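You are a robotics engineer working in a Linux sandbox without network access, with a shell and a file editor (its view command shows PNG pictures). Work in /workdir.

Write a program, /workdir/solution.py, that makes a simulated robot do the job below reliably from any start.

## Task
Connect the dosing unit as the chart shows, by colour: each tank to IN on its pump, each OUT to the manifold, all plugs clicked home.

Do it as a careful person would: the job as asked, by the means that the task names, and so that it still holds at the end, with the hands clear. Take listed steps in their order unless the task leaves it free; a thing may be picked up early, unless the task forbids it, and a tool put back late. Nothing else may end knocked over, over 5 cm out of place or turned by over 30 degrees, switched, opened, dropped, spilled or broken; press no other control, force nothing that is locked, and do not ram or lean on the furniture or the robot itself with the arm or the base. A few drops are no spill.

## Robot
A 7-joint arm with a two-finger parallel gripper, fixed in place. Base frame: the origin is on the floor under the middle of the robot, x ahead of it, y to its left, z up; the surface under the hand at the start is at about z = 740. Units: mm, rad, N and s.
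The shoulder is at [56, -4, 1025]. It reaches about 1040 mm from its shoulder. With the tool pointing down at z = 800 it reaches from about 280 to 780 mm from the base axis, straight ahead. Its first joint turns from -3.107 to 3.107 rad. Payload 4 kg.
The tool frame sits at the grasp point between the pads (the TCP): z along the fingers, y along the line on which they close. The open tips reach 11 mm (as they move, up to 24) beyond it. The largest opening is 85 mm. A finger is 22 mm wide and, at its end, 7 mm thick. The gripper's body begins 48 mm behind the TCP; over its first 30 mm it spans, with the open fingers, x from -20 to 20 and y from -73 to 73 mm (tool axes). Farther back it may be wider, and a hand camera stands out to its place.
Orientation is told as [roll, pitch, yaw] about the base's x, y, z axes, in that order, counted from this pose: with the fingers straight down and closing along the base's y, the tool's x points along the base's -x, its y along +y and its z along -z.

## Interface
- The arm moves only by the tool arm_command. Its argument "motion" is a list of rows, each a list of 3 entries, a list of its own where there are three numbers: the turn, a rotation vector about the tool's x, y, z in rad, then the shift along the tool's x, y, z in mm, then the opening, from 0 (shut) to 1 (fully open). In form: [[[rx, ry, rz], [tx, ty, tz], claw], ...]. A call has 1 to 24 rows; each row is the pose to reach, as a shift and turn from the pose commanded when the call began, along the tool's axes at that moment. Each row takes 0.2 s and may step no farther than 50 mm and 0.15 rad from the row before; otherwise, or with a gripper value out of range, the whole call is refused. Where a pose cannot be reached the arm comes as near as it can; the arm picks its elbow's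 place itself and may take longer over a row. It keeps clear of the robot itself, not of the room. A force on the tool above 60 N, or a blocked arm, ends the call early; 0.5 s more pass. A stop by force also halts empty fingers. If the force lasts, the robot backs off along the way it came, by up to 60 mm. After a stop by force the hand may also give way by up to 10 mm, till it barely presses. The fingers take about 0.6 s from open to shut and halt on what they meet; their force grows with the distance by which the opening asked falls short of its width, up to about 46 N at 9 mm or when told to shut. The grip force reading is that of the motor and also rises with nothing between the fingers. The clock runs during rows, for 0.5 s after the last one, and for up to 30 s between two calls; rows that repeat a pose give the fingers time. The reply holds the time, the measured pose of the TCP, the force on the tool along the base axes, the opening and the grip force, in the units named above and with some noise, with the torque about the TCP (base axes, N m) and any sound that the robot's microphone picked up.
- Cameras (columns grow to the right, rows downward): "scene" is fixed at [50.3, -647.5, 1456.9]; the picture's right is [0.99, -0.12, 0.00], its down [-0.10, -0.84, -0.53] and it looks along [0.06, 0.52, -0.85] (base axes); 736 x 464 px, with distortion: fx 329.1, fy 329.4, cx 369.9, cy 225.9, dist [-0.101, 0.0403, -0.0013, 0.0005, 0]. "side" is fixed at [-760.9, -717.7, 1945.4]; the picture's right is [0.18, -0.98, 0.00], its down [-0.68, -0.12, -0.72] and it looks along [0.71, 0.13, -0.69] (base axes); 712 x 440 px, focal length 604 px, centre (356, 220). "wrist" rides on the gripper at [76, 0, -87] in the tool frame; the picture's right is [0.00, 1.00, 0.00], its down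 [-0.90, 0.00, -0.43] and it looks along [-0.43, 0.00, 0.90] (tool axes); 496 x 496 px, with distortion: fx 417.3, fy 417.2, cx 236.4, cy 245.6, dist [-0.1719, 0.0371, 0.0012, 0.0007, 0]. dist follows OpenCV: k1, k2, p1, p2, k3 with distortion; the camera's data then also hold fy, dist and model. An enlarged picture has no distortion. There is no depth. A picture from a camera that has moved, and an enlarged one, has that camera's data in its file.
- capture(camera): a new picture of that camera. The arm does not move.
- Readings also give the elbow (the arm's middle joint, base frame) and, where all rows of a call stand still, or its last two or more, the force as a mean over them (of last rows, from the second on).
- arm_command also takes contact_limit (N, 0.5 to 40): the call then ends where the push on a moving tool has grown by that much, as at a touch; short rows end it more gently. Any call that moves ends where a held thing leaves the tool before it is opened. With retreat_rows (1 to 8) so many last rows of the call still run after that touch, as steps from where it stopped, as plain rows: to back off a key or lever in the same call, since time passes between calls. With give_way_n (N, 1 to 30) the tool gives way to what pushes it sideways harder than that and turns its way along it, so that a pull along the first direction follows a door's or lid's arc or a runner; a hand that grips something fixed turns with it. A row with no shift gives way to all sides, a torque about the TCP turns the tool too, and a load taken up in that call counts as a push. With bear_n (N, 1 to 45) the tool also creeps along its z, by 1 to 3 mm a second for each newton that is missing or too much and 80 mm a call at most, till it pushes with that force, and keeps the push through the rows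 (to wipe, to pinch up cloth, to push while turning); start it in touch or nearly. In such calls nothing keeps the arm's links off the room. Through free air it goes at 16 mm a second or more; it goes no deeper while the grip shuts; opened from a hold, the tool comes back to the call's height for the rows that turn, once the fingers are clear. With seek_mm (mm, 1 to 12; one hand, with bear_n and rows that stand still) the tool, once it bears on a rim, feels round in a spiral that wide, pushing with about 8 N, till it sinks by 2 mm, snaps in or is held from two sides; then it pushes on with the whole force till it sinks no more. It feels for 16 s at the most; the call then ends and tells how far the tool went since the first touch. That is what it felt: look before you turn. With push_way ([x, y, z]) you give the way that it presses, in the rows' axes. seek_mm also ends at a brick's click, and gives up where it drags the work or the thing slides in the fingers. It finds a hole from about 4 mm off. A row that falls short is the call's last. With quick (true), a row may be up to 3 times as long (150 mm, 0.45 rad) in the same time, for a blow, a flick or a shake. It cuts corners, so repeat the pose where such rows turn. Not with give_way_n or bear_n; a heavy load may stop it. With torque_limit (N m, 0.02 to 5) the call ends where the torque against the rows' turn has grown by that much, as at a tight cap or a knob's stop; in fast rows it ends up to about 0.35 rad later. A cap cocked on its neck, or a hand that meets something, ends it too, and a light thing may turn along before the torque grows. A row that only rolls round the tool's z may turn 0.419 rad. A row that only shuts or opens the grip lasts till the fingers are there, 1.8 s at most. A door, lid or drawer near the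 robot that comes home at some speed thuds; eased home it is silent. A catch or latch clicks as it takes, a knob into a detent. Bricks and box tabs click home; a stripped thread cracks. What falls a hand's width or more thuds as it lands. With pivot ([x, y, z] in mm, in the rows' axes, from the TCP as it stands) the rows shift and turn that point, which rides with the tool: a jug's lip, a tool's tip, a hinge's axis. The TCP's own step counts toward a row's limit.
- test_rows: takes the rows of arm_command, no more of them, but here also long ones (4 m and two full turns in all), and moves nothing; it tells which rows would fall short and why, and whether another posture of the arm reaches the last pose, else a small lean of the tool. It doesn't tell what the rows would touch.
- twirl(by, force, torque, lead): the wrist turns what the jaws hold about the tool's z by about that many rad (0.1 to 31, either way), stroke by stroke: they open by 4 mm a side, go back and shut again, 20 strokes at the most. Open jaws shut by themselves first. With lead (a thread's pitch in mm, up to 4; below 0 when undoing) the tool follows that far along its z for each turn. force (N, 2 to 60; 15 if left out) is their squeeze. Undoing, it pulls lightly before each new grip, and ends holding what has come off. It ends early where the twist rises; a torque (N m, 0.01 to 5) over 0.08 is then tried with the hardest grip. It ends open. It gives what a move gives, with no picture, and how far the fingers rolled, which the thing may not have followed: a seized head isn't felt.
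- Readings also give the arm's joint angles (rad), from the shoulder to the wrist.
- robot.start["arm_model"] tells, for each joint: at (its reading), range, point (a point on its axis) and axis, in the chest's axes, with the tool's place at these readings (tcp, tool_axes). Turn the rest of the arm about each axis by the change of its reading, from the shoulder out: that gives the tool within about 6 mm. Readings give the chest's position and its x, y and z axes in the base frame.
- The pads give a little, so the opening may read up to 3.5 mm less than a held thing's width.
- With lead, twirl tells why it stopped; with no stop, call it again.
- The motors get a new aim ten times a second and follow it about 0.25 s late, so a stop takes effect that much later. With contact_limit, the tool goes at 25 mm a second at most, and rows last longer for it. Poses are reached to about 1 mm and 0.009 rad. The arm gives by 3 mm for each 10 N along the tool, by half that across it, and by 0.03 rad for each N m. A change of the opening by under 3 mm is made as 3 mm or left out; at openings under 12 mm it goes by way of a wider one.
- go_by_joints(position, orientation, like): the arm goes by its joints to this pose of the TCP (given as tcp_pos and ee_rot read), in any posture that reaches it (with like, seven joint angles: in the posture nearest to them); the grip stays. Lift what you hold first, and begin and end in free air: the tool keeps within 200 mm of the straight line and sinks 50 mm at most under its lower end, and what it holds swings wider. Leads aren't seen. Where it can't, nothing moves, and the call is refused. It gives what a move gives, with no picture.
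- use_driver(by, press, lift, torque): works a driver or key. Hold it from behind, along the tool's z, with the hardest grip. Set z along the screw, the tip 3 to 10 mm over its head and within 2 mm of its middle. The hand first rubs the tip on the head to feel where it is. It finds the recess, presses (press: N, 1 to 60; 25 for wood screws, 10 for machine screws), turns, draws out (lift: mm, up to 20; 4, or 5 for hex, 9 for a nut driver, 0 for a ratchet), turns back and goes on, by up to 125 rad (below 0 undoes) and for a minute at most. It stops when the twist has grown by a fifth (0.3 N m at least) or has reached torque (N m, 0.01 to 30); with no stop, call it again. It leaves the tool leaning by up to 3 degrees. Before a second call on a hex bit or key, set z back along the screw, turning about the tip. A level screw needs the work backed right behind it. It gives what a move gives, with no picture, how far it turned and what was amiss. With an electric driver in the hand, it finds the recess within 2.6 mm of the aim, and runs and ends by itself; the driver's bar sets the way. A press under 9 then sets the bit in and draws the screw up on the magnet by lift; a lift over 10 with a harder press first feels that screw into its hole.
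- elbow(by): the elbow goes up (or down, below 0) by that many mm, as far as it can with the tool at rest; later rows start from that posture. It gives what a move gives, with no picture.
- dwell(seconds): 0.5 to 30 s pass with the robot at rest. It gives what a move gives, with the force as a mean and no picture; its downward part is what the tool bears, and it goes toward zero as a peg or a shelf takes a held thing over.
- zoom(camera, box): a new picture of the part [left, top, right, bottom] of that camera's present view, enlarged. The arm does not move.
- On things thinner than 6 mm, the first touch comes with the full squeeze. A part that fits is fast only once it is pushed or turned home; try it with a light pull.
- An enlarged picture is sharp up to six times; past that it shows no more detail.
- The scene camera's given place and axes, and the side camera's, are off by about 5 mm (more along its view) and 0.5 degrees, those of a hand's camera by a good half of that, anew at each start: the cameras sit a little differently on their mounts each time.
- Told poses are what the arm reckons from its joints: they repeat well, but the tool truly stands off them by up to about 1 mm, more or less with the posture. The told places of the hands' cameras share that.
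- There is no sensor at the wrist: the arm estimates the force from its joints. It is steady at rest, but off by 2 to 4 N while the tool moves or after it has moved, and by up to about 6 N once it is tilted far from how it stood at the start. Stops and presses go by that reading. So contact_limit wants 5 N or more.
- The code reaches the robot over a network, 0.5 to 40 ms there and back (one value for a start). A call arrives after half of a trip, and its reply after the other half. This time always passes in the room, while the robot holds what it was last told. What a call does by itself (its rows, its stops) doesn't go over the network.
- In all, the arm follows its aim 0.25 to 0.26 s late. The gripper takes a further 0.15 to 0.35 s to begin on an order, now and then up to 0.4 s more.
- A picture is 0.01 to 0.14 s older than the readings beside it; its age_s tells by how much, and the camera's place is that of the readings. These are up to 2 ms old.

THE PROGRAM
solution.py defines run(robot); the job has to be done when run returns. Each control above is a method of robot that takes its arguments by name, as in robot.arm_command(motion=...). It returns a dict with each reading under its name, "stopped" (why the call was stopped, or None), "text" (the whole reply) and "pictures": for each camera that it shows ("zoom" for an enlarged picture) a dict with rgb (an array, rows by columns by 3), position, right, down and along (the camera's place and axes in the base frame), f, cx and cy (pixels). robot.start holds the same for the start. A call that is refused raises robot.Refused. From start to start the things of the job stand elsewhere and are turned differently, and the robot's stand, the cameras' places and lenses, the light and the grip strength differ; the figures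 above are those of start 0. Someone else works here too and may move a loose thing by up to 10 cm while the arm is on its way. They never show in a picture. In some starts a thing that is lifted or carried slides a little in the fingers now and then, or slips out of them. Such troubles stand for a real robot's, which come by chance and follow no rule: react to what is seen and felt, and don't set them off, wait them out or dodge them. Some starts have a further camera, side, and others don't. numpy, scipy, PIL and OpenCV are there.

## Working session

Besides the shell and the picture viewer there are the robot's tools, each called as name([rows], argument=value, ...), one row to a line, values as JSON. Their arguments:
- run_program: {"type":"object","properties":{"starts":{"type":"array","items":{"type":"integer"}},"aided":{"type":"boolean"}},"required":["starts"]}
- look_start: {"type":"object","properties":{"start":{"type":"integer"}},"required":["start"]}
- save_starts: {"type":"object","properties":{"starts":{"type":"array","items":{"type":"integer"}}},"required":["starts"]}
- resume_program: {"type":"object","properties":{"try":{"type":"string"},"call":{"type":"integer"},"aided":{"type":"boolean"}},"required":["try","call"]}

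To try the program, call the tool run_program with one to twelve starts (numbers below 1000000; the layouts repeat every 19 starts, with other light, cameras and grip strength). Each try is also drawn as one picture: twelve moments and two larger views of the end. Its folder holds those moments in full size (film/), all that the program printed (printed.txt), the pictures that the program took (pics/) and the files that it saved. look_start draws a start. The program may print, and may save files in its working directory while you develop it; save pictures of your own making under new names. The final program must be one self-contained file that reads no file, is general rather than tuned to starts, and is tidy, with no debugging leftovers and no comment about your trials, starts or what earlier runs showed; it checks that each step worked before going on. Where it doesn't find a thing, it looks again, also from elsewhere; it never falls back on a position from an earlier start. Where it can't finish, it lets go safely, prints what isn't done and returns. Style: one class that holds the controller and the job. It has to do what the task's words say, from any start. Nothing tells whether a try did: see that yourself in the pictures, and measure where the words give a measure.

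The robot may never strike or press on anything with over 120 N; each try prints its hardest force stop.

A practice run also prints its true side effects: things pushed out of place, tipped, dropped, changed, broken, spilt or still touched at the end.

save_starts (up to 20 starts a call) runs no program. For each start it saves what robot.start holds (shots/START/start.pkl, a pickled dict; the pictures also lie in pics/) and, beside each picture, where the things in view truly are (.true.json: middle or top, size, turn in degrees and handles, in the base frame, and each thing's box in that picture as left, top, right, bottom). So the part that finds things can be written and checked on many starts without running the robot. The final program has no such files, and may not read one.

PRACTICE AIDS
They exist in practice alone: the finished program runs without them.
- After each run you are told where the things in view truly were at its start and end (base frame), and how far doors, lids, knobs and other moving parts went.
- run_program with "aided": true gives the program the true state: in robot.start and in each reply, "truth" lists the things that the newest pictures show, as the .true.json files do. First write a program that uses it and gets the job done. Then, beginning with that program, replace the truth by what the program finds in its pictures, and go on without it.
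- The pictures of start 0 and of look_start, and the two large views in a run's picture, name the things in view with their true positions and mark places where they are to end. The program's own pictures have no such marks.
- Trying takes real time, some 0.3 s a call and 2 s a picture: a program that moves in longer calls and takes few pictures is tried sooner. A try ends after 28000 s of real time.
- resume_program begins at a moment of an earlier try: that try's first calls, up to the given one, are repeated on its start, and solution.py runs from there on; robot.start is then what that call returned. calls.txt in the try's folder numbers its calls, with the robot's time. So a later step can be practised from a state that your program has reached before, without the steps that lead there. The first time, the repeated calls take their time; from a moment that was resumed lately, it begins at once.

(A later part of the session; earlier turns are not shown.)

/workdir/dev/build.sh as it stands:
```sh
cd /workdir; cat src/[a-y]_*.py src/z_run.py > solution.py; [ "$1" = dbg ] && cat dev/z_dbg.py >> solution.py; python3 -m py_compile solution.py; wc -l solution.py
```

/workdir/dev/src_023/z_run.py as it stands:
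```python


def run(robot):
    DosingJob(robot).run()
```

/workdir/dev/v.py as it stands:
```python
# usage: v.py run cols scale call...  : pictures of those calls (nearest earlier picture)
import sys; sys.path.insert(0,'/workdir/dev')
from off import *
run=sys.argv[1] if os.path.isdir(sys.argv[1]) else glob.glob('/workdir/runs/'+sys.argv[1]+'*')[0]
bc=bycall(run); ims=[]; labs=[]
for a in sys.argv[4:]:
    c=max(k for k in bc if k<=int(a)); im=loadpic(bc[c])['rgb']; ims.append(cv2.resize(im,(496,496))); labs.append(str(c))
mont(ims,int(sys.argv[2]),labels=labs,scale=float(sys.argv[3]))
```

```bash
cd /workdir && cat src/d_see.py; cat dev/xp.sh dev/x9.py dev/z_dbg.py
```

```text
    # ------------------------------------------------------------------ finding plugs and hoses

    def shows(self, picture, points):
        """Whether the points lie in a picture that was taken with open fingers, clear of them."""
        height, width = picture["any"].shape
        column, row = np.moveaxis(self.project(picture, points), -1, 0)
        behind_finger = ((np.abs(column - picture["cx"]) > 0.26 * picture["f"])
                         & (row > picture["cy"] + 0.1 * picture["f"]))
        return (column > 2) & (column < width - 3) & (row > 2) & (row < height - 15) & ~behind_finger

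    def map_points(self):
        rows, columns = np.indices(MAP_SHAPE)
        local = np.dstack([np.dstack([columns, rows]) * MAP_CELL + MAP_CORNER,
                           np.full(MAP_SHAPE, BARREL_RADIUS)])
        return local @ self.unit_axes.T + np.append(self.origin, self.bench)

    def map_cells(self, points):
        return (self.to_unit(points)[..., :2] - MAP_CORNER) / MAP_CELL

    def edge_steps(self, picture, colour, edges, outward, margin):
        """How much the colour drops across edge points; under another hose a point counts less."""
        inside = self.project(picture, edges - margin * outward)
        own = sample(picture["tint"][colour], inside)
        beyond = sample(picture["tint"][colour], self.project(picture, edges + margin * outward))
        return own - beyond + 0.4 * (sample(picture["any"], inside) - own)

    def sight_frame(self, picture, centres, axes):
        """For plugs in a picture: the cosine between axis and line of sight, the way across the
        plug, the way from its axis to the side that faces the camera, and its axis as seen."""
        sight = unit(centres - self.camera(picture)[0])
        side = unit(np.cross(axes, sight))
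        return ((axes * sight).sum(1)[:, None, None], side[:, None], np.cross(axes, side)[:, None],
                np.cross(sight, side)[:, None])

    def outline_match(self, picture, colour, centres, axes, margin):
        """How well barrels of these poses match a picture: colour inside, none outside."""
        slant, side, top, ahead = self.sight_frame(picture, centres, axes)
        centres, axes = centres[:, None], axes[:, None]
        lengths = np.linspace(-0.8, 0.8, 6)[:, None] * BARREL_HALF
        across = np.array([-0.85, -0.75, -0.45, 0.0, 0.45, 0.75, 0.85])[:, None]
        bulge = np.sqrt(1 - across ** 2)
        edges, outward, weights = [], [], []
        for sign in (-1, 1):
            edges += [centres + lengths * axes + sign * BARREL_RADIUS * side,
                      centres + sign * BARREL_HALF * axes
                      + BARREL_RADIUS * (across * side + sign * np.sign(slant) * bulge * top)]
            outward += [sign * side + 0 * lengths,
                        unit(np.abs(slant) * across * side + sign * bulge * ahead)]
            hidden = (sign * slant[:, 0] < -0.25) & (np.abs(across.T) < 0.7)
            weights += [np.ones((len(centres), len(lengths))), np.where(hidden, 0.0, 0.8)]
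        edges, outward, weights = (np.concatenate(v, 1) for v in (edges, outward, weights))
        return (self.edge_steps(picture, colour, edges, outward, margin) * weights).sum(1) / weights.sum(1)

    def rear_match(self, picture, colour, centres, axes, margin, front=True):
        """How well plugs of these poses match a close picture from behind: at the foot of the
        collar, the end of the hose and, with front, the barrel's far rim."""
        slant, side, top, ahead = self.sight_frame(picture, centres, axes)
        arcs = [(-BARREL_HALF, COLLAR_RADIUS, -1, np.linspace(-1.45, 1.45, 13)),
                (-BARREL_HALF - COLLAR_LENGTH, HOSE_RADIUS, 1, np.linspace(-0.9, 0.9, 7)),
                (BARREL_HALF - 0.5, BARREL_RADIUS - 0.1, 1, np.linspace(-0.8, 0.8, 9))]
        edges, outward = [], []
        for length, radius, sign, angles in arcs[:2 + front]:
            across, bulge = np.sin(angles)[:, None], np.cos(angles)[:, None]
            edges.append((centres + length * axes)[:, None] + radius * (across * side + bulge * top))
            outward.append(sign * unit(slant * across * side + bulge * ahead))
        return self.edge_steps(picture, colour, np.concatenate(edges, 1), np.concatenate(outward, 1),
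                               margin).mean(1)

    @staticmethod
    def maximise(score, start, spread, rounds=9, count=160):
        """Random search that narrows in on the best values. The score function gets rows of values
        and how far the search is (0 to 1)."""
        random = np.random.default_rng(0)
        middle, shape = np.array(start, float), np.diag(np.square(spread, dtype=float))
        for progress in np.linspace(0, 1, rounds):
            trials = np.vstack([middle, random.multivariate_normal(middle, shape, count)])
            best = trials[np.argsort(-score(trials, progress))[:count // 8]]
            shape = 0.7 * (best - middle).T @ (best - middle) / len(best) + 0.15 * shape
            middle = best.mean(0)
        return middle

    def fit_plug(self, plug, pictures, reach):
        """The plug's pose that best fits the pictures. From one picture it is taken to lie flat;
        two also give its height and pitch. Its score is that of the worse picture."""
        free = float(len(pictures) > 1)

        def matches(values, margin):
            axes = heading(values[:, 3], values[:, 4])
            return np.array([self.outline_match(picture, plug.colour, values[:, :3], axes, margin)
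                             for picture in pictures])

        values = self.maximise(
            lambda v, progress: (matches(v, 2.4 - 1.4 * progress).mean(0) - 0.3 * v[:, 4] ** 2
                                 - 0.05 * np.maximum(0, self.bench + BARREL_RADIUS - 2 - v[:, 2])),
            [*plug.centre, plug.yaw, 0.0], [reach, reach, 4 * free, 0.15, 0.1 * free], rounds=10)
        return replace(plug, centre=values[:3], axis=heading(values[3], values[4]),
                       score=matches(values[None], 3.0).min())

    def find_plugs(self, picture):
        """The loose plugs that a picture from above shows whole. A thick spot of colour may be two."""
        points = self.map_points()
        pixels, shown = self.project(picture, points).astype(np.float32), self.shows(picture, points)
        shifts = np.array([(x, y, 0) for x in range(-10, 11, 2) for y in range(-10, 11, 2)], float)
        yaws = np.tile(np.arange(18) * np.pi / 18, len(shifts))
        shifts = np.repeat(shifts, 18, axis=0)
        plugs = []
        for colour, tint in enumerate(picture["tint"]):
            thick = cv2.GaussianBlur(cv2.remap(tint, pixels, None, cv2.INTER_LINEAR), (0, 0), 5 / MAP_CELL)
            for spot in points[shown & (thick > 0.45) & (thick == cv2.dilate(thick, np.ones((7, 7))))]:
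                match = self.outline_match(picture, colour, spot + shifts, heading(yaws), 2.2)
                for _ in range(5):
                    best = match.argmax()
                    if match[best] < 0.36:
                        break
                    plug = self.fit_plug(Plug(colour, spot + shifts[best], heading(yaws[best])), [picture], 1.5)
                    plug = self.confirm(picture, plug)
                    apart = np.linalg.norm(shifts - shifts[best], axis=1)
                    match[apart < 12 if plug else (apart < 9) & (np.cos(2 * (yaws - yaws[best])) > 0.5)] = 0
                    plugs += [plug] if plug else []
        return self.distinct(sorted(plugs, key=lambda plug: -plug.score))

    def confirm(self, picture, barrel):
        """The loose plug that a barrel belongs to, with its hose behind it. None if it is no such plug."""
        tint = picture["tint"][barrel.colour]

        def hose_behind(plug):
            root = plug.tail - np.outer([1.5, 2.5, 3.5], plug.axis)
            return self.trace(picture, plug, 12)[-1][2].max() + 6 * sample(tint, self.project(picture, root)).mean()

        seated = np.array([self.on_bench(picture, self.seated_plug(s).centre) for s in self.sockets if s.filled])
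        around = barrel.centre + 36 * heading(barrel.yaw + np.array([-0.3, 0.3, np.pi - 0.3, np.pi + 0.3]))
        necks = barrel.centre + np.array([along * barrel.axis + across * np.cross(UP, barrel.axis)
                                          for along in (-19, 19) for across in (-7, -3.5, 0, 3.5, 7)])
        if (barrel.score < 0.53 or not self.shows(picture, around).all() or self.to_unit(barrel.centre)[1] < 4
                or sample(tint, self.project(picture, necks)).mean() > 0.29
                or (cdist(seated.reshape(-1, 3), [barrel.centre]) < 14).any()):
            return None
        plug = max(barrel, replace(barrel, axis=-barrel.axis), key=hose_behind)
        return plug if hose_behind(plug) > 1 else None

    @staticmethod
    def distinct(plugs):
        """The plugs without those that repeat an earlier one."""
        return [plug for i, plug in enumerate(plugs)
                if all(np.linalg.norm(plug.centre - other.centre) > 13 or other.colour != plug.colour
                       for other in plugs[:i])]

    def on_bench(self, picture, point, height=BARREL_RADIUS):
        """Where a raised point seems to lie in a picture, were it this high over the bench."""
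        eye = self.camera(picture)[0]
        return eye + (point - eye) * (self.bench + height - eye[2]) / (point[2] - eye[2])

    def trace(self, picture, plug, steps):
        """Beam search along a plug's hose. For each step it gives the places, headings and scores
        of the best tracks, and for each track the one of the step before that it goes on from."""
        turns = np.linspace(-0.32, 0.32, 11)
        places = (self.on_bench(picture, plug.tail, HOSE_RADIUS + 1)
                  + np.outer([-2, 0, 2], np.cross(UP, plug.axis)))
        yaws, scores, bends = np.full(3, plug.yaw + np.pi), np.zeros(3), np.zeros(3)
        layers = [(places, yaws, scores, np.arange(3))]
        for _ in range(steps):
            parents = np.repeat(np.arange(len(yaws)), len(turns))
            change = np.tile(turns, len(yaws))
            yaws = yaws[parents] + change
            places = places[parents] + TRACE_STEP * heading(yaws)
            probes = places[:, None] + heading(yaws + np.pi / 2)[:, None] * [[-1.6], [0], [1.6]]
            pixels = self.project(picture, probes)
            own = sample(picture["tint"][plug.colour], pixels).mean(1)
            other = sample(picture["any"], pixels).mean(1) - own
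            gain = np.minimum(2.8 * own + 1.6 * other - 1.0, 0.6 + 0.6 * own)
            gain = np.where(self.shows(picture, places), gain, -0.1)
            scores = scores[parents] + gain - 3 * change ** 2 - 4 * (change - bends[parents]) ** 2
            order = np.argsort(-scores)[:1500]
            cells = np.round(np.column_stack([places[order, :2] / 2.5, yaws[order] / 0.13]))
            keep = order[np.sort(np.unique(cells @ [1e8, 1e4, 1], return_index=True)[1])[:260]]
            places, yaws, scores, bends = places[keep], yaws[keep], scores[keep], change[keep]
            layers.append((places, yaws, scores, parents[keep]))
        return layers

    @staticmethod
    def track(layers, index=None):
        """The points of one track of a beam search, by default the best one."""
        index = layers[-1][2].argmax() if index is None else index
        points = []
        for places, _, _, parents in reversed(layers):
            points.append(places[index])
            index = parents[index]
        return np.array(points[::-1])

    def seated_plug(self, socket):
        return Plug(socket.colour, socket.place - BARREL_HALF * self.inward, self.inward)

    def joins(self, picture, plug, ends):
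        """For each end that the plug's hose can be followed to: (score, plug, end, hose)."""
        layers = self.trace(picture, plug, int(HOSE_LENGTH / TRACE_STEP) + 8)
        found = []
        for end in ends:
            other = self.seated_plug(end) if isinstance(end, Socket) else end
            tail = self.on_bench(picture, other.tail, HOSE_RADIUS + 1)
            best = (-np.inf, 0, 0)
            for step in range(len(layers) - 20, len(layers)):
                places, yaws, scores, _ = layers[step]
                total = (scores - (np.linalg.norm(places - tail, axis=1) / 3) ** 2
                         - 6 * wrap(yaws - other.yaw) ** 2) / step
                total -= ((step * TRACE_STEP - HOSE_LENGTH) / 70) ** 2
                best = max(best, (total.max(), step, total.argmax()))
            if best[0] > 0.25:
                found.append((best[0], plug, end, self.track(layers[:best[1] + 1], best[2])))
        return found

    def tie(self, plug, end, hose, picture):
        """Notes a plug's hose, where other hoses cover it, and the plug or socket at its end."""
        pixels = self.project(picture, hose)
        covered = hose[sample(picture["any"], pixels) > sample(picture["tint"][plug.colour], pixels) + 0.3]
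        plug.mate, plug.hose, plug.covered = end, hose, covered
        if isinstance(end, Plug):
            end.mate, end.hose, end.covered = plug, hose[::-1], covered

    def open_ends(self, plugs):
        """The plugs, and the sockets of half connected hoses, whose other end is not known yet."""
        return ([s for s in self.sockets if s.filled and not s.partner.filled and all(p.mate is not s for p in plugs)]
                + [plug for plug in plugs if plug.mate is None])

    def pair_up(self, plugs, pictures):
        """Pairs the ends between which a hose can be followed."""
        ends = self.open_ends(plugs)
        found = [(*join, picture) for plug in plugs for picture in pictures if self.shows(picture, plug.tail)
                 for join in self.joins(picture, plug, [e for e in ends if e is not plug and e.colour == plug.colour])]
        for _, plug, end, hose, picture in sorted(found, key=lambda join: -join[0]):
            if {plug, end} <= set(self.open_ends(plugs)):
                self.tie(plug, end, hose, picture)

    def pair_rest(self, plugs, pictures):
        """Follows the hoses from the ends that are left. Where no plug was found at the far end of
        one, it adds a plug there."""
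        traces = []
        for end in self.open_ends(plugs):
            start = self.seated_plug(end) if isinstance(end, Socket) else end
            for picture in pictures:
                if self.shows(picture, start.tail):
                    layers = self.trace(picture, start, int(HOSE_LENGTH / TRACE_STEP))
                    traces.append((layers[-1][2].max(), end, self.track(layers)[::-1], picture))
        for _, end, hose, picture in sorted(traces, key=lambda trace: -trace[0]):
            if end in self.open_ends(plugs):
                axis = unit(hose[0] - hose[4])
                guess = Plug(end.colour, hose[0] + (BARREL_HALF + COLLAR_LENGTH) * axis + 4 * UP, axis)
                near = [p for p in plugs if p.colour == end.colour and p.mate is None and p is not end
                        and np.linalg.norm(p.centre - guess.centre) < 120]
                plugs += [] if near else [guess]
                self.tie(min(near or [guess], key=lambda p: np.linalg.norm(p.centre - guess.centre)), end, hose, picture)

    def look_down(self, target, distance, high=0.1):
        """A picture from as nearly straight above the target as the arm can take."""
        return self.look_at(target, [(2 * abs(side) + 4 * slope + 6 * (1 - share), self.facing + side,
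                                      slope, share * distance, high)
                                     for side in (0, -0.3, 0.3, -0.7, 0.7)
                                     for slope in (0.0, 0.12, 0.24, 0.36, 0.5, 0.65, 0.8)
                                     for share in (1, 0.9, 0.8)])

    def survey(self, enough, first=None):
        """Views the bench from one place after another till enough of the loose plugs are seen. It
        begins over a given point, else where plugs are expected, and ends over the bends of hoses that
        could not be followed. Gives the plugs and pictures."""
        stations = [self.from_unit(self.middle + offset, 170, 0) for offset in (-450, -225, 0, 225, 450)]
        if first is not None:
            first = self.from_unit(self.to_unit(first)[0], 170, 0)
            stations = [first] + sorted(stations, key=lambda station: np.linalg.norm(station - first))[:3]
        else:
            here = self.to_unit(self.pose()[0])[0]
            wanted = {cdist([place], stations).argmin() for place in self.expected}
            order = sorted(range(len(stations)), reverse=bool(here > self.middle))
            stations = [stations[i] for i in sorted(order, key=lambda i: i not in wanted)]
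        sightings, plugs, pictures = [], [], []
        for station in stations + [None, None]:
            if station is None:
                bends = [plug.centre - 160 * plug.axis for plug in plugs if plug.mate is None]
                along = self.to_unit(self.random.choice(bends or stations))[0] + self.random.uniform(-60, 60)
                station = self.from_unit(along, self.random.uniform(200 if bends else 100, 260), 0)
            try:
                picture = self.look_down(station, 500, 0.2)
            except Trouble:
                continue
            pictures.append(picture)
            eye = self.camera(picture)[0]
            sightings += [(np.linalg.norm(plug.centre[:2] - eye[:2]), plug) for plug in self.find_plugs(picture)]
            plugs = [replace(plug) for plug in
                     self.distinct([plug for _, plug in sorted(sightings, key=lambda seen: seen[0])])]
            self.pair_up(plugs, pictures)
            plugs = [plug for plug in plugs if plug.mate is not None or not any(
                other.mate is not None and other.colour == plug.colour and cdist([plug.centre], other.hose).min() < 9
                for other in plugs)]
            if enough(plugs):
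                break
        self.pair_rest(plugs, pictures)
        if first is None:
            self.expected = [plug.hose.mean(0) for plug in plugs]
        return plugs, pictures

    def inspect(self, plug):
        """Looks at a plug from straight above; gives it anew, the other plugs and the picture. A plug
        that is not seen again is looked for anew once; after that it is taken to be hidden."""
        picture = self.look_down(plug.centre, 330)
        plugs = self.find_plugs(picture)
        same = min((p for p in plugs if p.colour == plug.colour and p.axis @ plug.axis > 0.7),
                   key=lambda p: np.linalg.norm(p.centre - plug.centre), default=None)
        if same is None or np.linalg.norm(same.centre - plug.centre) > 30:
            if plug.score > 0 and not self.reluctance(plug.centre):
                self.setbacks.append(plug.centre)
                raise Trouble("a plug is no longer where it was seen")
            same = replace(plug, score=0.0)
        return (replace(plug, centre=same.centre, axis=same.axis, score=same.score),
                [other for other in plugs if other is not same], picture)

    def present_camera(self):
        place, axes = self.pose()
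        return dict(self.lens, position=place + axes @ self.mount,
                    **{name: axes @ way for name, way in self.camera_axes.items()})

    def zoom_on(self, point, reach):
        """An enlarged picture of what lies within reach of a point."""
        camera = self.present_camera()
        half = self.lens["f"] * reach / np.linalg.norm(point - camera["position"])
        middle = np.clip(self.project(camera, point), half, self.picture_size - half)
        return self.look([int(edge) for edge in (*(middle - half), *(middle + half))])

    def seat_gap(self, socket):
        """How far the plug in a socket stands out from its home; None where none is seen. The
        camera has to look from behind the plug."""
        picture = self.zoom_on(socket.place - 28 * self.inward, 32)
        gaps = np.arange(-2.0, NIPPLE_LENGTH, 0.2)
        centres = socket.place - np.outer(BARREL_HALF + gaps, self.inward)
        axes = np.tile(self.inward, (len(gaps), 1))
        match = np.max([self.rear_match(picture, socket.colour, centres + shift * self.unit_axes[:, 0],
                                        axes, 0.8, front=False) for shift in np.arange(-1.5, 1.6, 0.5)], axis=0)
        return float(np.median(gaps[match > match.max() - 0.08])) if match.max() > 0.4 else None

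# usage: dev/xp.sh experiment.py RUN:CALL ...  -> solution.py for resume_program (state chosen by joint angles)
cd /workdir; sh dev/build.sh dbg >/dev/null; X=$1; shift
python3 - "$@" >> solution.py <<'P'
import sys,glob,base64
st=[]
for a in sys.argv[1:]:
    run,call=a.split(':'); call=int(call)
    ds=sorted(glob.glob('/workdir/runs/'+run+'/job_*.pkl')); ok=[f for f in ds if int(f[-8:-4])<=call] or ds[:1]
    st.append((call,base64.b64encode(open(ok[-1],'rb').read())))
print("import base64 as _b64\n_STATES=%r"%st)
print('''def resumed(robot, opening):
    job = DosingJob.__new__(DosingJob); job.robot = _Rob(robot); job.state = job.robot.dwell(seconds=0.5)
    call, d = min(((c, _pk.loads(_b64.b64decode(s))) for c, s in _STATES), key=lambda cd: np.abs(cd[1]['last_joints'] - job.joints()).sum())
    socks = d.pop('sockets'); job.__dict__.update(d); job.robot.n += call; job.doubtful = []
    job.sockets = [Socket(*s) for s in socks]
    for i, s in enumerate(job.sockets): s.partner = job.sockets[i ^ 1]
    job.links = []; job.plan_links(); job.checked = False; job.random = np.random.default_rng(0)
    for s in job.sockets: s.home = s.filled
    for l in job.links: l.moves = 1
    job.aim = job.pose(); job.opening = float(opening)
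    return job''')
P
cat $X >> solution.py; python3 -m py_compile solution.py
_shots = []
def snap(job, name):
    p = job.pose()[0] - 60 * UP; ims = []
    for cam_name, h in (('scene', 55), ('side', 75)):
        try: cam = job.robot.r.capture(camera=cam_name)['pictures'][cam_name]
        except Exception: continue
        px = job.project(cam, job.from_unit(*job.to_unit(p)[:1], 150, 80), np.zeros(6))
        z = job.robot.r.zoom(camera=cam_name, box=[int(px[0] - h), int(px[1] - h), int(px[0] + h), int(px[1] + h)])['pictures']['zoom']['rgb']
        ims.append(cv2.resize(z, (400, 400)))
    ims.append(cv2.resize(job.robot.r.capture(camera='wrist')['pictures']['wrist']['rgb'], (400, 400)))
    im = np.vstack(ims)[..., ::-1].copy(); cv2.putText(im, name, (5, 20), 0, 0.7, (0, 0, 255), 2); _shots.append(im)
    cv2.imwrite('snaps.png', np.hstack(_shots))
    print('#%d snap %s at %s F %s' % (job.robot.n, name, job.to_unit(job.pose()[0]), np.array(job.state['force']) @ job.unit_axes))
def run(robot):
    job = resumed(robot, 85); done = sum(l.ends_in == 2 for l in job.links); adv = job.advance; n = [0]
    def advance():
        n[0] += 1
        if sum(l.ends_in == 2 for l in job.links) > done or n[0] > 7: return False
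        return adv()
    job.advance = advance
    def hook(name):
        f = getattr(job, name)
        def g(*a, **k):
            r = f(*a, **k); snap(job, name); return r
        setattr(job, name, g)
    for h in ('let_go', 'inspect'): hook(h)
    job.run(); _bi.print('END filled %d steps %d' % (sum(s.filled for s in job.sockets), n[0]))


# ---- DEV HARNESS
import pickle as _pk, time as _tm
import builtins as _bi
_logf = open('log.txt', 'w')
def print(*a, **k):
    _bi.print(*a, file=_logf, flush=True)
np.set_printoptions(precision=1, suppress=True, linewidth=200)
def _d(job, v):
    if isinstance(v, Plug):
        m = v.mate
        return '%s%s/%d°%s' % (COLOURS[v.colour][0], job.to_unit(v.centre).round().astype(int).tolist(), np.degrees(wrap(v.yaw - job.facing)),
            '' if m is None else ('>S' if isinstance(m, Socket) else '>%d' % job.to_unit(m.centre)[0])) + ' s%.2f' % v.score
    if isinstance(v, Socket): return str(v)
    if isinstance(v, Link): return 'link ' + str(v.inner)
    if isinstance(v, list) and v and isinstance(v[0], Plug) and v[0].score <= 0: return 'to ' + _d(job, v[0])
    if isinstance(v, Grip): return 'grip%s w%d lean%d' % (job.to_unit(v.place).round().astype(int).tolist(), v.width, np.degrees(np.arcsin(-v.axes[2, 0])))
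    if isinstance(v, float): return '%.2f' % v
    return None
class _Rob:
    def __init__(s, r): s.r = r; s.start = r.start; s.Refused = r.Refused; s.n = 0; s.t = 0; s.last = r.start
    def __getattr__(s, k):
        f = getattr(s.r, k)
        def g(**kw):
            try: rep = f(**kw)
            except s.Refused as e:
                print('   #%d REFUSED %s %s from %s %s to %s %s' % (s.n, k, str(e)[:60], s.last['tcp_pos'], s.last['joint angles'], np.round(kw.get('position', 0)), [round(x, 2) for x in kw.get('like', [])])); raise
            s.n += 1; s.t = rep.get('clock', s.t)
            if 'tcp_pos' in rep: s.last = rep
            st = rep.get('stopped')
            if rep.get('heard') not in (None, '', 'snap') or (st and 'contact_limit' not in kw and 'seek_mm' not in kw): print('   #%d %s heard=%s stopped=%s F=%s' % (s.n, k, rep.get('heard'), st and st[:70], rep.get('force')))
            return rep
        return g
def _wrap(name, post=None, pre=True):
    f = getattr(DosingJob, name)
    def g(job, *a, **k):
        if pre: print('#%d t%.0f %s %s' % (job.robot.n + 1, job.robot.t, name, ' '.join(x for x in (_d(job, v) for v in a) if x)))
        r = f(job, *a, **k)
        if post: post(job, a, r)
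        return r
    setattr(DosingJob, name, g)
def _state(job):
    d = {k: v for k, v in job.__dict__.items() if not callable(v) and k not in ('robot', 'sockets', 'state', 'doubtful', 'links')}
    d['last_joints'] = job.joints()
    d['sockets'] = [(s.colour, s.role, s.place, s.filled) for s in job.sockets]
    return d
def _save(job, *_): _pk.dump(_state(job), open('job_%04d.pkl' % job.robot.n, 'wb'))
def _sv(job, a, r):
    print('    #%d survey %dp: %s' % (job.robot.n, len(r[1]), ' '.join('%s%d/%d%s' % (COLOURS[p.colour][0], *job.to_unit(p.centre)[:2], ('?' if p.score == 0 else '') + ('S' if isinstance(p.mate, Socket) else '*' if p.covered is not None and len(p.covered) else '')) for p in sorted(r[0], key=lambda p: job.to_unit(p.centre)[0])))); _save(job)
def _mh(job, a, r):
    if r is None: return print('    #%d held NONE' % job.robot.n)
    job._held = r; c0, a0 = a[0]; c, ax = r; top = np.cross(a0, [0, 1, 0]); d = c - c0
    print('    #%d held d(along,top,side)=%.1f %.1f %.1f pitch %.1f yaw %.1f w=%.1f' % (job.robot.n, d @ a0, d @ top, d[1], np.degrees(ax @ top), np.degrees(ax[1]), job.state['grip_width']))
_f_push, _f_drive = DosingJob.push, DosingJob.drive
def _push(job, nose, home):
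    job._push = nose, home, np.array(job.state['force']), []
    try: return _f_push(job, nose, home)
    finally: print('    #%d push: %s' % (job.robot.n, ' | '.join(job._push[3])))
def _drive(job, poses):
    try: _f_drive(job, poses)
    finally:
        nose, home, z, rec = job._push; p, R = job.pose(); d = (p + R @ nose - home[0] - home[1] @ nose) @ job.unit_axes; f = (job.state['force'] - z) @ job.unit_axes
        rec.append('%.1f F%.0f%s' % (d[1], f[1], ' ' + job.state['heard'] if job.state.get('heard') else ''))
DosingJob.push, DosingJob.drive = _push, _drive
_wrap('calibrate', lambda j, a, r: (print('    err', j.camera_error * [1, 1, 1, 1000, 1000, 1000], 'bench %.1f dist %.0f facing %.0f' % (j.bench, j.origin @ j.inward[:2], np.degrees(j.facing))), _save(j)))
_wrap('survey', _sv, False); _wrap('connect'); _wrap('berth'); _wrap('berth_spots', lambda j, a, r: print('    to', *[_d(j, s) for s in r[:1]]), False)
_wrap('plug_spots', lambda j, a, r: print('    spots', *[_d(j, s) for s in r[:2]]))
_wrap('inspect', lambda j, a, r: print('    #%d inspect %s crowd %.0f crossed %.0f' % (j.robot.n, _d(j, r[0]), j.crowding(j.plug_grip(r[0]), r[0].colour, r[2], r[1]), j.crossed_at(r[0], r[2]))), False)
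_wrap('press_home'); _wrap('put_down')
_wrap('take_hold', lambda j, a, r: print('    #%d %s dz %.1f width %.1f' % (j.robot.n, _d(j, a[0]), j.pose()[0][2] - a[0].place[2], j.state['grip_width'])), False)
_wrap('fit_plug', lambda j, a, r: len(a[1]) > 1 and print('    #%d 2view %s moved %s pitch %.0f' % (j.robot.n, _d(j, r), j.to_unit(r.centre) - j.to_unit(a[0].centre), np.degrees(r.axis[2]))), False)
_wrap('measure_held', _mh, False);
_wrap('seat_gap', lambda j, a, r: print('    #%d gap %s %s' % (j.robot.n, a[0], r if r is None else round(r, 1))), False)
def run(robot):
    job = DosingJob(_Rob(robot))
    try:
        job.run()
    except SystemExit: pass
    finally:
        for p in (print, _bi.print): p('END t%.0f cpu %.0f filled %d home %d' % (job.robot.t, _tm.process_time(), sum(s.filled for s in job.sockets), sum(s.home for s in job.sockets)))
```

```bash
cd /workdir && sh dev/xp.sh dev/x9.py 023_start78:555 023_start82:589 023_start82:541 && echo built && ls runs | tail -5
```

```text
built
025_start78
026_start78
027_start78
028_start82
029_start82
```

run_program(starts=[])

```text
refused: 1 to 12 whole numbers below 1000000
```

resume_program(try="023_start82", call=541, aided=true)

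```text
start 82: the program ran to its end; ended at 1519 s after 158 calls; force stops 0; side effects: none; picture: runs/030_start82/film.png
truly, at the start (base frame, mm): blue hose middle [120.0, 406.0, 745.0]; blue hose plug middle [171.0, 524.0, 748.0], turned -43.0 degrees; blue hose plug middle [229.0, 473.0, 749.0], turned -38.0 degrees; yellow hose middle [207.0, 477.0, 744.0]; yellow hose plug middle [240.0, 602.0, 748.0], turned -35.0 degrees; yellow hose plug middle [314.0, 551.0, 748.0], turned -35.0 degrees; green hose middle [338.0, 202.0, 746.0]; green hose plug middle [373.0, 324.0, 748.0], turned -33.0 degrees; green hose plug middle [421.0, 294.0, 748.0], turned -23.0 degrees; yellow hose middle [397.0, 224.0, 744.0]; yellow hose plug middle [452.0, 348.0, 748.0], turned -44.0 degrees; yellow hose plug middle [521.0, 266.0, 748.0], turned -48.0 degrees; green hose middle [493.0, 100.0, 744.0]; green hose plug middle [546.0, 219.0, 748.0], turned -44.0 degrees; green hose plug middle [610.0, 156.0, 748.0], turned -44.0 degrees; blue hose middle [532.0, -64.0, 743.0]
truly, at the end (base frame, mm): blue hose middle [528.0, 95.0, 744.0]; blue hose plug middle [638.0, 139.0, 748.0], turned -91.0 degrees; blue hose plug middle [660.0, 70.0, 748.0], turned -83.0 degrees; yellow hose middle [25.0, 587.0, 744.0]; yellow hose plug middle [121.0, 681.0, 748.0], turned -21.0 degrees; green hose middle [373.0, 405.0, 765.0]; green hose plug middle [342.0, 575.0, 785.0], turned -44.0 degrees; green hose plug middle [543.0, 373.0, 785.0], turned -46.0 degrees; yellow hose middle [472.0, 303.0, 769.0]; yellow hose plug middle [444.0, 472.0, 785.0], turned -44.0 degrees; yellow hose plug middle [642.0, 274.0, 785.0], turned -45.0 degrees; green hose middle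 [629.0, -26.0, 744.0]; green hose plug middle [744.0, 38.0, 748.0], turned -85.0 degrees; green hose plug middle [756.0, -62.0, 748.0], turned -82.0 degrees; blue hose middle [307.0, 468.0, 775.0]; blue hose plug middle [476.0, 440.0, 785.0], turned 134.0 degrees
END filled 6 steps 4
```

resume_program(try="023_start78", call=555, aided=true)

```text
start 78: the program ran to its end; ended at 1366 s after 87 calls; force stops 0; side effects: none; picture: runs/031_start78/film.png
truly, at the start (base frame, mm): blue hose middle [16.0, 446.0, 743.0]; blue hose plug middle [96.0, 549.0, 748.0], turned -58.0 degrees; blue hose plug middle [143.0, 472.0, 748.0], turned -58.0 degrees; yellow hose middle [200.0, 354.0, 744.0]; yellow hose plug middle [254.0, 472.0, 748.0], turned -45.0 degrees; yellow hose plug middle [318.0, 408.0, 748.0], turned -45.0 degrees; green hose middle [199.0, 442.0, 746.0]; green hose plug middle [273.0, 553.0, 748.0], turned -58.0 degrees; green hose plug middle [321.0, 476.0, 748.0], turned -58.0 degrees; yellow hose middle [331.0, 317.0, 744.0]; yellow hose plug middle [435.0, 395.0, 748.0], turned -74.0 degrees; yellow hose plug middle [461.0, 308.0, 748.0], turned -74.0 degrees; green hose middle [432.0, 204.0, 746.0]; green hose plug middle [528.0, 301.0, 748.0], turned -63.0 degrees; green hose plug middle [565.0, 192.0, 749.0], turned -75.0 degrees; blue hose middle [525.0, 161.0, 744.0]
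truly, at the end (base frame, mm): blue hose middle [271.0, 504.0, 775.0]; blue hose plug middle [441.0, 475.0, 785.0], turned 134.0 degrees; blue hose plug middle [243.0, 674.0, 785.0], turned 135.0 degrees; yellow hose middle [7.0, 621.0, 744.0]; yellow hose plug middle [33.0, 741.0, 748.0], turned -35.0 degrees; yellow hose plug middle [111.0, 707.0, 748.0], turned -32.0 degrees; green hose middle [339.0, 437.0, 766.0]; green hose plug middle [306.0, 609.0, 785.0], turned -43.0 degrees; green hose plug middle [507.0, 409.0, 785.0], turned -47.0 degrees; yellow hose middle [437.0, 338.0, 769.0]; yellow hose plug middle [409.0, 507.0, 785.0], turned -43.0 degrees; yellow hose plug middle [607.0, 310.0, 785.0], turned -45.0 degrees; green hose middle [591.0, 11.0, 744.0]; green hose plug middle [696.0, 114.0, 748.0], turned -68.0 degrees; green hose plug middle [722.0, -54.0, 748.0], turned -93.0 degrees; blue hose middle [509.0, 105.0, 744.0]
END filled 6 steps 3
```

```bash
cd /workdir && cat runs/030_start82/log.txt | cut -c1-220; echo; cat runs/031_start78/log.txt | cut -c1-220
```

```text
    #554 survey 4p: y-158/148 y-49/97 b80/171 b138/115 b696/110 b761/143 g842/108 g922/170
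#555 t1269 berth b[80, 171, 8]/72°>138 s0.95 link blue IN
    to b[122, 95, 8]/24° s-0.30
    #564 grip[245, 274, 25] w6 lean0 dz -0.2 width 5.1
#576 snap let_go at [174.5 289.9  69.7] F [ 0.1 -2.  -2.4]
    #589 survey 4p: y-159/148 y-49/96 b83/110 b174/86 b696/110 b761/144 g843/108 g923/170
    #594 inspect b[175, 86, 8]/8°>83 s0.98 crowd 0 crossed 0
#594 snap inspect at [174.7  71.1 233.4] F [-0.4  1.1 -0.5]
#595 t1389 connect b[175, 86, 8]/8°>83 s0.98 blue IN
    #601 2view b[175, 86, 9]/8°>83 s0.82 moved [ 0.1 -0.   0.5] pitch 6
    #606 grip[177, 100, 27] w16 lean32 dz -0.2 width 16.0
    #613 held d(along,top,side)=-0.6 1.4 0.8 pitch 5.6 yaw -0.5 w=16.0
    #622 push: 11.7 F7 | 9.5 F6 | 7.4 F12 | 6.4 F18 | 5.5 F21 | 1.9 F21 snap | 1.2 F-4
#624 snap let_go at [373.7  43.4 105.4] F [-0.  -0.4 -1.1]
    #626 gap blue IN 1.2
    #632 survey 1p: y-132/142? y-49/96 b176/120S
    #635 inspect b[177, 121, 8]/57°>S s0.99 crowd 0 crossed 0
#635 snap inspect at [176.1 105.  232.9] F [-1.3  0.9  0. ]
#636 t1452 connect b[177, 121, 8]/57°>S s0.99 blue tank
    #642 2view b[176, 120, 8]/58°>S s0.84 moved [-0.1 -0.2 -0.4] pitch 1
    #647 grip[189, 128, 27] w16 lean32 dz -0.6 width 15.7
    #656 held d(along,top,side)=0.3 1.1 0.7 pitch 2.9 yaw -0.4 w=15.7
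    #664 push: 10.8 F7 | 8.1 F7 | 4.4 F12 | 3.5 F20 | 0.4 F19 snap | -0.7 F-3
#666 snap let_go at [ 90.3  45.8 104. ] F [ 1.6 -1.8 -0.7]
    #668 gap blue tank 1.8
Not clicked home: yellow tank, yellow IN, blue OUT, blue manifold, green OUT, green manifold.

    #559 survey 1p: y-104/114 y-25/84 b236/88S
    #562 inspect b[236, 87, 8]/37°>S s0.99 crowd 36 crossed 105
#562 snap inspect at [236.5  72.7 233.9] F [ 1.2 -0.1  0.8]
#563 t1254 plug_spots b[236, 87, 8]/37°>S s0.99 link blue IN blue tank
    spots b[262, 60, 8]/15° s-0.21 b[282, 80, 8]/29° s-0.26
    #571 grip[307, 181, 25] w6 lean0 dz -1.6 width 4.8
#579 snap let_go at [293.  175.3  68.9] F [ 0.8 -1.  -1.4]
    #583 survey 1p: y-104/113 y-26/83 b246/63S
    #586 inspect b[246, 63, 8]/27°>S s0.95 crowd 0 crossed 0
#586 snap inspect at [246.1  75.8 233.9] F [ 1.4 -1.1  1.2]
#587 t1312 connect b[246, 63, 8]/27°>S s0.95 blue tank
    #592 2view b[246, 63, 7]/28°>S s0.83 moved [-0.4 -0.4 -1.2] pitch -3
    #597 grip[253, 75, 27] w16 lean32 dz -1.7 width 15.6
    #604 held d(along,top,side)=0.7 1.9 0.3 pitch 0.5 yaw -0.4 w=15.6
    #612 push: 9.1 F5 | 5.4 F4 | 3.4 F13 | 1.8 F19 | -1.7 F20 snap | -1.6 F1
#614 snap let_go at [ 90.1  45.9 103.3] F [-0.6  0.4 -1.3]
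    #616 gap blue tank 0.2
Not clicked home: yellow tank, yellow IN, blue OUT, blue manifold, green OUT, green manifold.
```

View /workdir/start0/pics/000_scene.png

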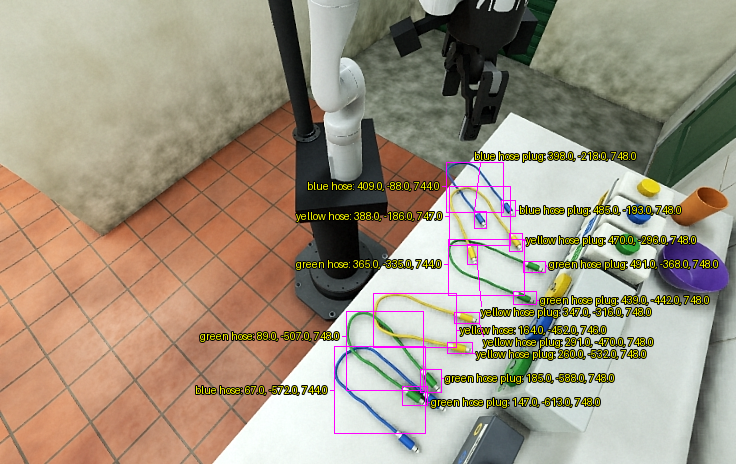

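```bash
cd /workdir && cat src/c_unit.py; ls runs/023_start80 | head -20; ls runs/023_start80/pics | head -20
```

```text
    # ------------------------------------------------------------------ pictures

    def read_camera(self):
        """Takes the camera's mounting and its white balance from the first picture."""
        picture = self.state["pictures"]["wrist"]
        place, axes = self.pose()
        self.mount = axes.T @ (picture["position"] - place)
        self.camera_axes = {name: axes.T @ picture[name] for name in ("right", "down", "along")}
        self.lens = {name: picture[name] for name in ("f", "fy", "cx", "cy", "dist") if name in picture}
        self.picture_size = np.array(picture["rgb"].shape[1::-1])
        pixels = picture["rgb"].reshape(-1, 3).astype(np.float32)
        pale = pixels[(pixels.min(1) > 0.72 * pixels.max(1)) & (pixels.max(1) > 130)]
        white = np.median(pale, axis=0) if len(pale) > 2000 else np.ones(3, np.float32)
        self.white_gain = white.mean() / white / 255

    def look(self, box=None):
        """A wrist picture, or an enlarged part, with a map of how strong each hose colour is."""
        if box is None:
            picture = dict(self.robot.capture(camera="wrist")["pictures"]["wrist"])
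        else:
            picture = dict(self.robot.zoom(camera="wrist", box=box)["pictures"]["zoom"])
        return self.develop(picture)

    def develop(self, picture):
        balanced = (picture["rgb"] * self.white_gain).astype(np.float32)
        hue, saturation, value = cv2.split(cv2.cvtColor(balanced, cv2.COLOR_RGB2HSV))
        off = np.abs((hue - HUES[:, None, None] + 180) % 360 - 180)
        picture["tint"] = (np.clip((HUE_WIDTHS[:, None, None] - off) / 6, 0, 1)
                           * np.clip((saturation - 0.15) / (SATURATIONS[:, None, None] - 0.15), 0, 1)
                           * np.clip((value - 0.08) / 0.07, 0, 1)).astype(np.float32)
        picture["any"] = picture["tint"].max(0)
        return picture

    def camera(self, picture, error=None):
        """Place and axes (right, down, along) of a picture's camera, with its error undone."""
        error = self.camera_error if error is None else error
        axes = np.column_stack([picture["right"], picture["down"], picture["along"]])
        return picture["position"] + axes @ error[:3], axes @ cv2.Rodrigues(error[3:])[0]

    def project(self, picture, points, error=None):
        """Pixels of base frame points."""
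        place, axes = self.camera(picture, error)
        local = (points - place) @ axes
        depth = np.maximum(local[..., 2], 1.0)
        x, y = np.clip(local[..., 0] / depth, -2, 2), np.clip(local[..., 1] / depth, -2, 2)
        k1, k2, p1, p2, k3 = picture.get("dist", np.zeros(5))
        r2 = x * x + y * y
        gain = 1 + r2 * (k1 + r2 * (k2 + r2 * k3))
        x, y = (x * gain + 2 * p1 * x * y + p2 * (r2 + 2 * x * x),
                y * gain + p1 * (r2 + 2 * y * y) + 2 * p2 * x * y)
        return np.stack([picture["cx"] + picture["f"] * x,
                         picture["cy"] + picture.get("fy", picture["f"]) * y], -1)

    def unproject(self, picture, pixel, height):
        """The point at a height that a pixel shows."""
        matrix = np.array([[picture["f"], 0, picture["cx"]],
                           [0, picture.get("fy", picture["f"]), picture["cy"]], [0, 0, 1]])
        flat = cv2.undistortPoints(np.array([[pixel]], float), matrix,
                                   np.array(picture.get("dist", np.zeros(5)), float))[0, 0]
        place, axes = self.camera(picture)
        ray = axes @ np.append(flat, 1.0)
        return place + ray * (height - place[2]) / min(ray[2], -1e-3)

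    def look_at(self, target, views):
        """Goes to the best view of a point that can be reached safely, and takes a picture.

        A view is (drawback, yaw, slope of the line of sight from straight down, its length, how
        far the point lies above the picture's middle as an angle).
        """
        shape = self.hand_points(FULL_OPENING)
        gaze = np.arctan2(-self.camera_axes["along"][0], self.camera_axes["along"][2])
        options = []
        for drawback, yaw, slope, distance, high in views:
            axes = hand_axes(yaw, slope + high - gaze)
            place = target - distance * heading(yaw, slope - np.pi / 2) - axes @ self.mount
            joints, cost = self.postures(place, axes)
            cost = drawback + 0.5 * cost + 0.25 * np.abs(joints - self.joints()).sum(1)
            points = shape @ axes.T + place
            if (np.isfinite(cost).any() and points[:, 2].min() > self.bench + 80
                    and self.clearance(points) > 30):
                options.append((cost.min(), place, axes, joints[cost.argmin()]))
        trouble = Trouble("found no place to look from")
        for _, place, axes, joints in sorted(options, key=lambda option: option[0])[:3]:
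            try:
                self.travel(place, axes, joints)
            except Trouble as failure:
                trouble = failure
                continue
            self.set_opening(FULL_OPENING)
            return self.look()
        raise trouble

    # ------------------------------------------------------------------ finding the sockets

    def find_rings(self, picture):
        """Rough places of the coloured socket rings in a picture, as (colour, point)."""
        rings = []
        for colour, tint in enumerate(picture["tint"]):
            for level in (0.5, 0.35, 0.65, 0.2, 0.1):
                contours, nesting = cv2.findContours((tint > level).astype(np.uint8),
                                                     cv2.RETR_CCOMP, cv2.CHAIN_APPROX_NONE)
                for hole, links in zip(contours, nesting[0] if contours else ()):
                    rim = contours[links[3]]
                    if links[3] < 0 or len(hole) < 8 or len(rim) < 20:
                        continue
                    pixel, sizes, _ = cv2.fitEllipse(rim)
                    point = self.unproject(picture, pixel, self.bench + SOCKET_HEIGHT)
                    size = max(sizes) * ((point - picture["position"]) @ picture["along"]) / picture["f"]
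                    if (0.12 < cv2.contourArea(hole) / cv2.contourArea(rim) < 0.7
                            and 17 < size < 33
                            and np.linalg.norm(hole.mean((0, 1)) - pixel) < 0.12 * max(sizes)
                            and not any(c == colour and np.linalg.norm(p - point) < 10
                                        for c, p in rings)):
                        rings.append((colour, point))
        return rings

    @staticmethod
    def row_of(rings):
        """The longest straight row among the sighted rings: its rings, middle and direction."""
        points = np.array([point[:2] for _, point in rings]).reshape(-1, 2)
        best = np.zeros(len(points), bool)
        for i, start in enumerate(points):
            for end in points[:i]:
                if np.linalg.norm(end - start) > 40:
                    near = np.abs((points - start) @ (unit(end - start)[::-1] * [1, -1])) < 14
                    best = near if near.sum() > best.sum() else best
        if best.sum() < 3:
            return [], None, None
        middle = points[best].mean(0)
        direction = np.linalg.svd(points[best] - middle)[2][0]
        direction *= np.sign(direction @ [middle[1], -middle[0]])
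        row = []
        for colour, point in sorted((ring for ring, near in zip(rings, best) if near),
                                    key=lambda ring: ring[1][:2] @ direction):
            if row and row[-1][0] == colour and np.linalg.norm(row[-1][1][-1] - point) < 20:
                row[-1][1].append(point)
            else:
                row.append((colour, [point]))
        return [(colour, np.mean(seen, axis=0)) for colour, seen in row], middle, np.append(direction, 0.0)

    def find_sockets(self):
        """Looks around until the row of twelve sockets is seen, and names them. Gives the pictures."""
        self.sockets, self.bench, self.camera_error = [], BENCH_GUESS, np.zeros(6)
        rings, pictures = [], []
        place = self.pose()[0]
        focus = np.arctan2(place[1], place[0])
        for radius, slope, distance in ((600, 0.6, 430), (640, 0.75, 450), (540, 0.55, 400)):
            bearings = list(np.radians(np.arange(-120, 121, 24) + self.random.uniform(-12, 12)))
            while bearings:
                bearing = min(bearings, key=lambda b: abs(b - focus))
                bearings.remove(bearing)
                target = radius * heading(bearing) + (self.bench + SOCKET_HEIGHT) * UP
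                try:
                    picture = self.look_at(target, [(abs(side), bearing + side, slope, distance, 0.05)
                                                    for side in (0, -0.3, 0.3)])
                except Trouble:
                    continue
                pictures.append(picture)
                rings += self.find_rings(picture)
                row, middle, along = self.row_of(rings)
                row = [(colour, point) for colour, point in row
                       if any(self.ring_pixel(seen, colour, point, along) is not None for seen in pictures)]
                if all(sum(c == colour for c, _ in row) == len(ROLES) for colour in range(3)):
                    self.name_sockets(row, along[:2])
                    return pictures
                if row:
                    focus = np.arctan2(middle[1], middle[0])
                    if abs(bearing - focus) > 1.1:
                        break
        raise Trouble("the twelve sockets were not found")

    def name_sockets(self, row, direction):
        """Each colour's rings run tank, IN, OUT, manifold; the tanks stand farther apart."""
        gaps = [np.linalg.norm(row[a][1] - row[b][1]) for a, b in ((0, 2), (-1, -3))]
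        roles = ROLES if gaps[0] > gaps[1] else ROLES[::-1]
        for colour in range(3):
            places = [point for c, point in row if c == colour]
            four = [Socket(colour, role, place) for role, place in zip(roles, places)]
            for i, socket in enumerate(four):
                socket.partner = four[i ^ 1]
            self.sockets += four
        self.set_unit_frame(direction)

    def set_unit_frame(self, direction):
        places = np.array([socket.place for socket in self.sockets])
        middle = places.mean(0)
        along = np.linalg.svd(places[:, :2] - middle[:2])[2][0]
        along = np.append(along * np.sign(along @ direction), 0.0)
        self.unit_axes = np.column_stack([along, np.cross(along, UP), UP])
        self.origin = (middle + along * ((places - middle) @ along).min())[:2]
        self.bench = middle[2] - SOCKET_HEIGHT
        self.inward = -self.unit_axes[:, 1]
        self.facing = np.arctan2(self.inward[1], self.inward[0])
        self.middle = self.to_unit(places)[:, 0].max() / 2

    def ring_pixel(self, picture, colour, centre, along):
        """The exact pixel of the middle of a socket in a row along that way, or None where no whole
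        ring is seen there."""
        angles = np.arange(32) * np.pi / 16
        spokes = np.outer(np.cos(angles), along) + np.outer(np.sin(angles), UP)
        inner, outer = RING_RADII

        def strength(centres, radius):
            return sample(picture["tint"][colour], self.project(picture, centres[..., None, :] + radius * spokes))

        steps = np.arange(-9.0, 9.1, 1.0)
        grid = centre + (steps[:, None, None] * along + 1.5 * steps[:, None] * UP).reshape(-1, 3)
        match = (2 * strength(grid, (inner + outer) / 2) - strength(grid, inner - 2.5)
                 - strength(grid, outer + 2.5)).mean(1)
        centre = grid[match.argmax()]
        band = strength(centre, (inner + outer) / 2)
        if match.max() < 0.6 or band.min() < 0.5 * np.median(band):
            return None
        radii = np.arange(inner - 2.5, outer + 2.6, 0.25)
        for _ in range(3):
            profile = np.array([strength(centre, radius) for radius in radii])
            if profile.max(0).min() < 0.3:
                return None
            profile = np.clip(profile / profile.max(0) - 0.3, 0, 0.4)
            middle = radii @ profile / profile.sum(0)
            centre = centre + 2 * (middle @ spokes) / len(spokes)
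        return self.project(picture, centre)

    def calibrate(self, pictures):
        """Views the sockets from several sides; solves their places and the camera's error."""
        length = 2 * self.middle
        stations = [(0.08, 0.7, 0.75), (0.3, 0.7, 1.0), (0.55, 0.7, 0.75),
                    (0.45, -0.7, 0.75), (0.7, -0.7, 1.0), (0.92, -0.7, 0.75)]
        if self.to_unit(self.pose()[0])[0] > length / 2:
            stations.reverse()
        for share, side, slope in stations:
            views = [(2 * (1 - part) + abs(steep - slope) + distance / 200,
                      self.facing + part * side, steep, distance, high)
                     for part in (1, 0.6, 0.2) for steep in (0.6, 0.75, 1.0)
                     for distance in (210, 260) for high in (0.05, 0.3)]
            try:
                pictures.append(self.look_at(self.from_unit(share * length, 0, SOCKET_HEIGHT), views))
            except Trouble:
                continue
        self.adjust(pictures)

    def adjust(self, pictures):
        """Fits the sockets and the camera to the pictures. Two of them at least must bear out each socket."""
        for _ in range(3):
            seen = []
            for picture in pictures:
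                pixels = {i: self.ring_pixel(picture, s.colour, s.place, self.unit_axes[:, 0])
                          for i, s in enumerate(self.sockets)}
                pixels = {i: pixel for i, pixel in pixels.items() if pixel is not None}
                if pixels:
                    seen.append((picture, list(pixels), np.array(list(pixels.values()))))
            guess = np.array([socket.place for socket in self.sockets])
            spread = np.array([2.0, 2.0, 3.0, 0.005, 0.005, 0.005])

            def misfit(values):
                error, places = values[:6] * spread, guess + values[6:42].reshape(-1, 3)
                slips = values[42:].reshape(-1, 3)
                local = self.to_unit(places)
                trend = np.polyval(np.polyfit(local[:, 0], local[:, 1], 1), local[:, 0])
                return np.concatenate(
                    [values[:6], values[6:42] / 30, slips.ravel() / 0.4,
                     (local[:, 2] - local[:, 2].mean()) / 0.5, (local[:, 1] - trend) / 0.7]
                    + [(self.project(picture, places[which] + slip, error) - pixels).ravel() / 0.3
                       for (picture, which, pixels), slip in zip(seen, slips)])

            fit = least_squares(misfit, np.zeros(42 + 3 * len(seen)), max_nfev=20)
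            fit = least_squares(misfit, fit.x, loss="soft_l1", f_scale=2.0, max_nfev=40)
            self.camera_error = fit.x[:6] * spread
            for socket, place in zip(self.sockets, guess + fit.x[6:42].reshape(-1, 3)):
                socket.place = place
            self.set_unit_frame(self.unit_axes[:2, 0])
        agreeing = [i for picture, which, pixels in seen for i, pixel in zip(which, pixels)
                    if np.linalg.norm(self.project(picture, self.sockets[i].place) - pixel) < 3]
        if min(agreeing.count(i) for i in range(len(self.sockets))) < 2:
            raise Trouble("a socket was not seen from two sides")

calls.txt
film
film.png
job_0034.pkl
job_0043.pkl
job_0092.pkl
job_0136.pkl
job_0182.pkl
job_0224.pkl
job_0265.pkl
job_0304.pkl
job_0344.pkl
job_0407.pkl
job_0448.pkl
job_0502.pkl
job_0543.pkl
job_0600.pkl
job_0640.pkl
job_0680.pkl
job_0714.pkl
000_scene.json
000_scene.png
000_side.json
000_side.png
000_wrist.json
000_wrist.png
003_wrist.json
003_wrist.png
007_wrist.json
007_wrist.png
010_wrist.json
010_wrist.png
014_wrist.json
014_wrist.png
017_wrist.json
017_wrist.png
021_wrist.json
021_wrist.png
030_wrist.json
030_wrist.png
```

```bash
cd /workdir && python3 dev/v.py 023_start80 3 1.0 3 7 10 14 17 21; sh dev/build.sh dbg
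```

```text
1962 solution.py
```

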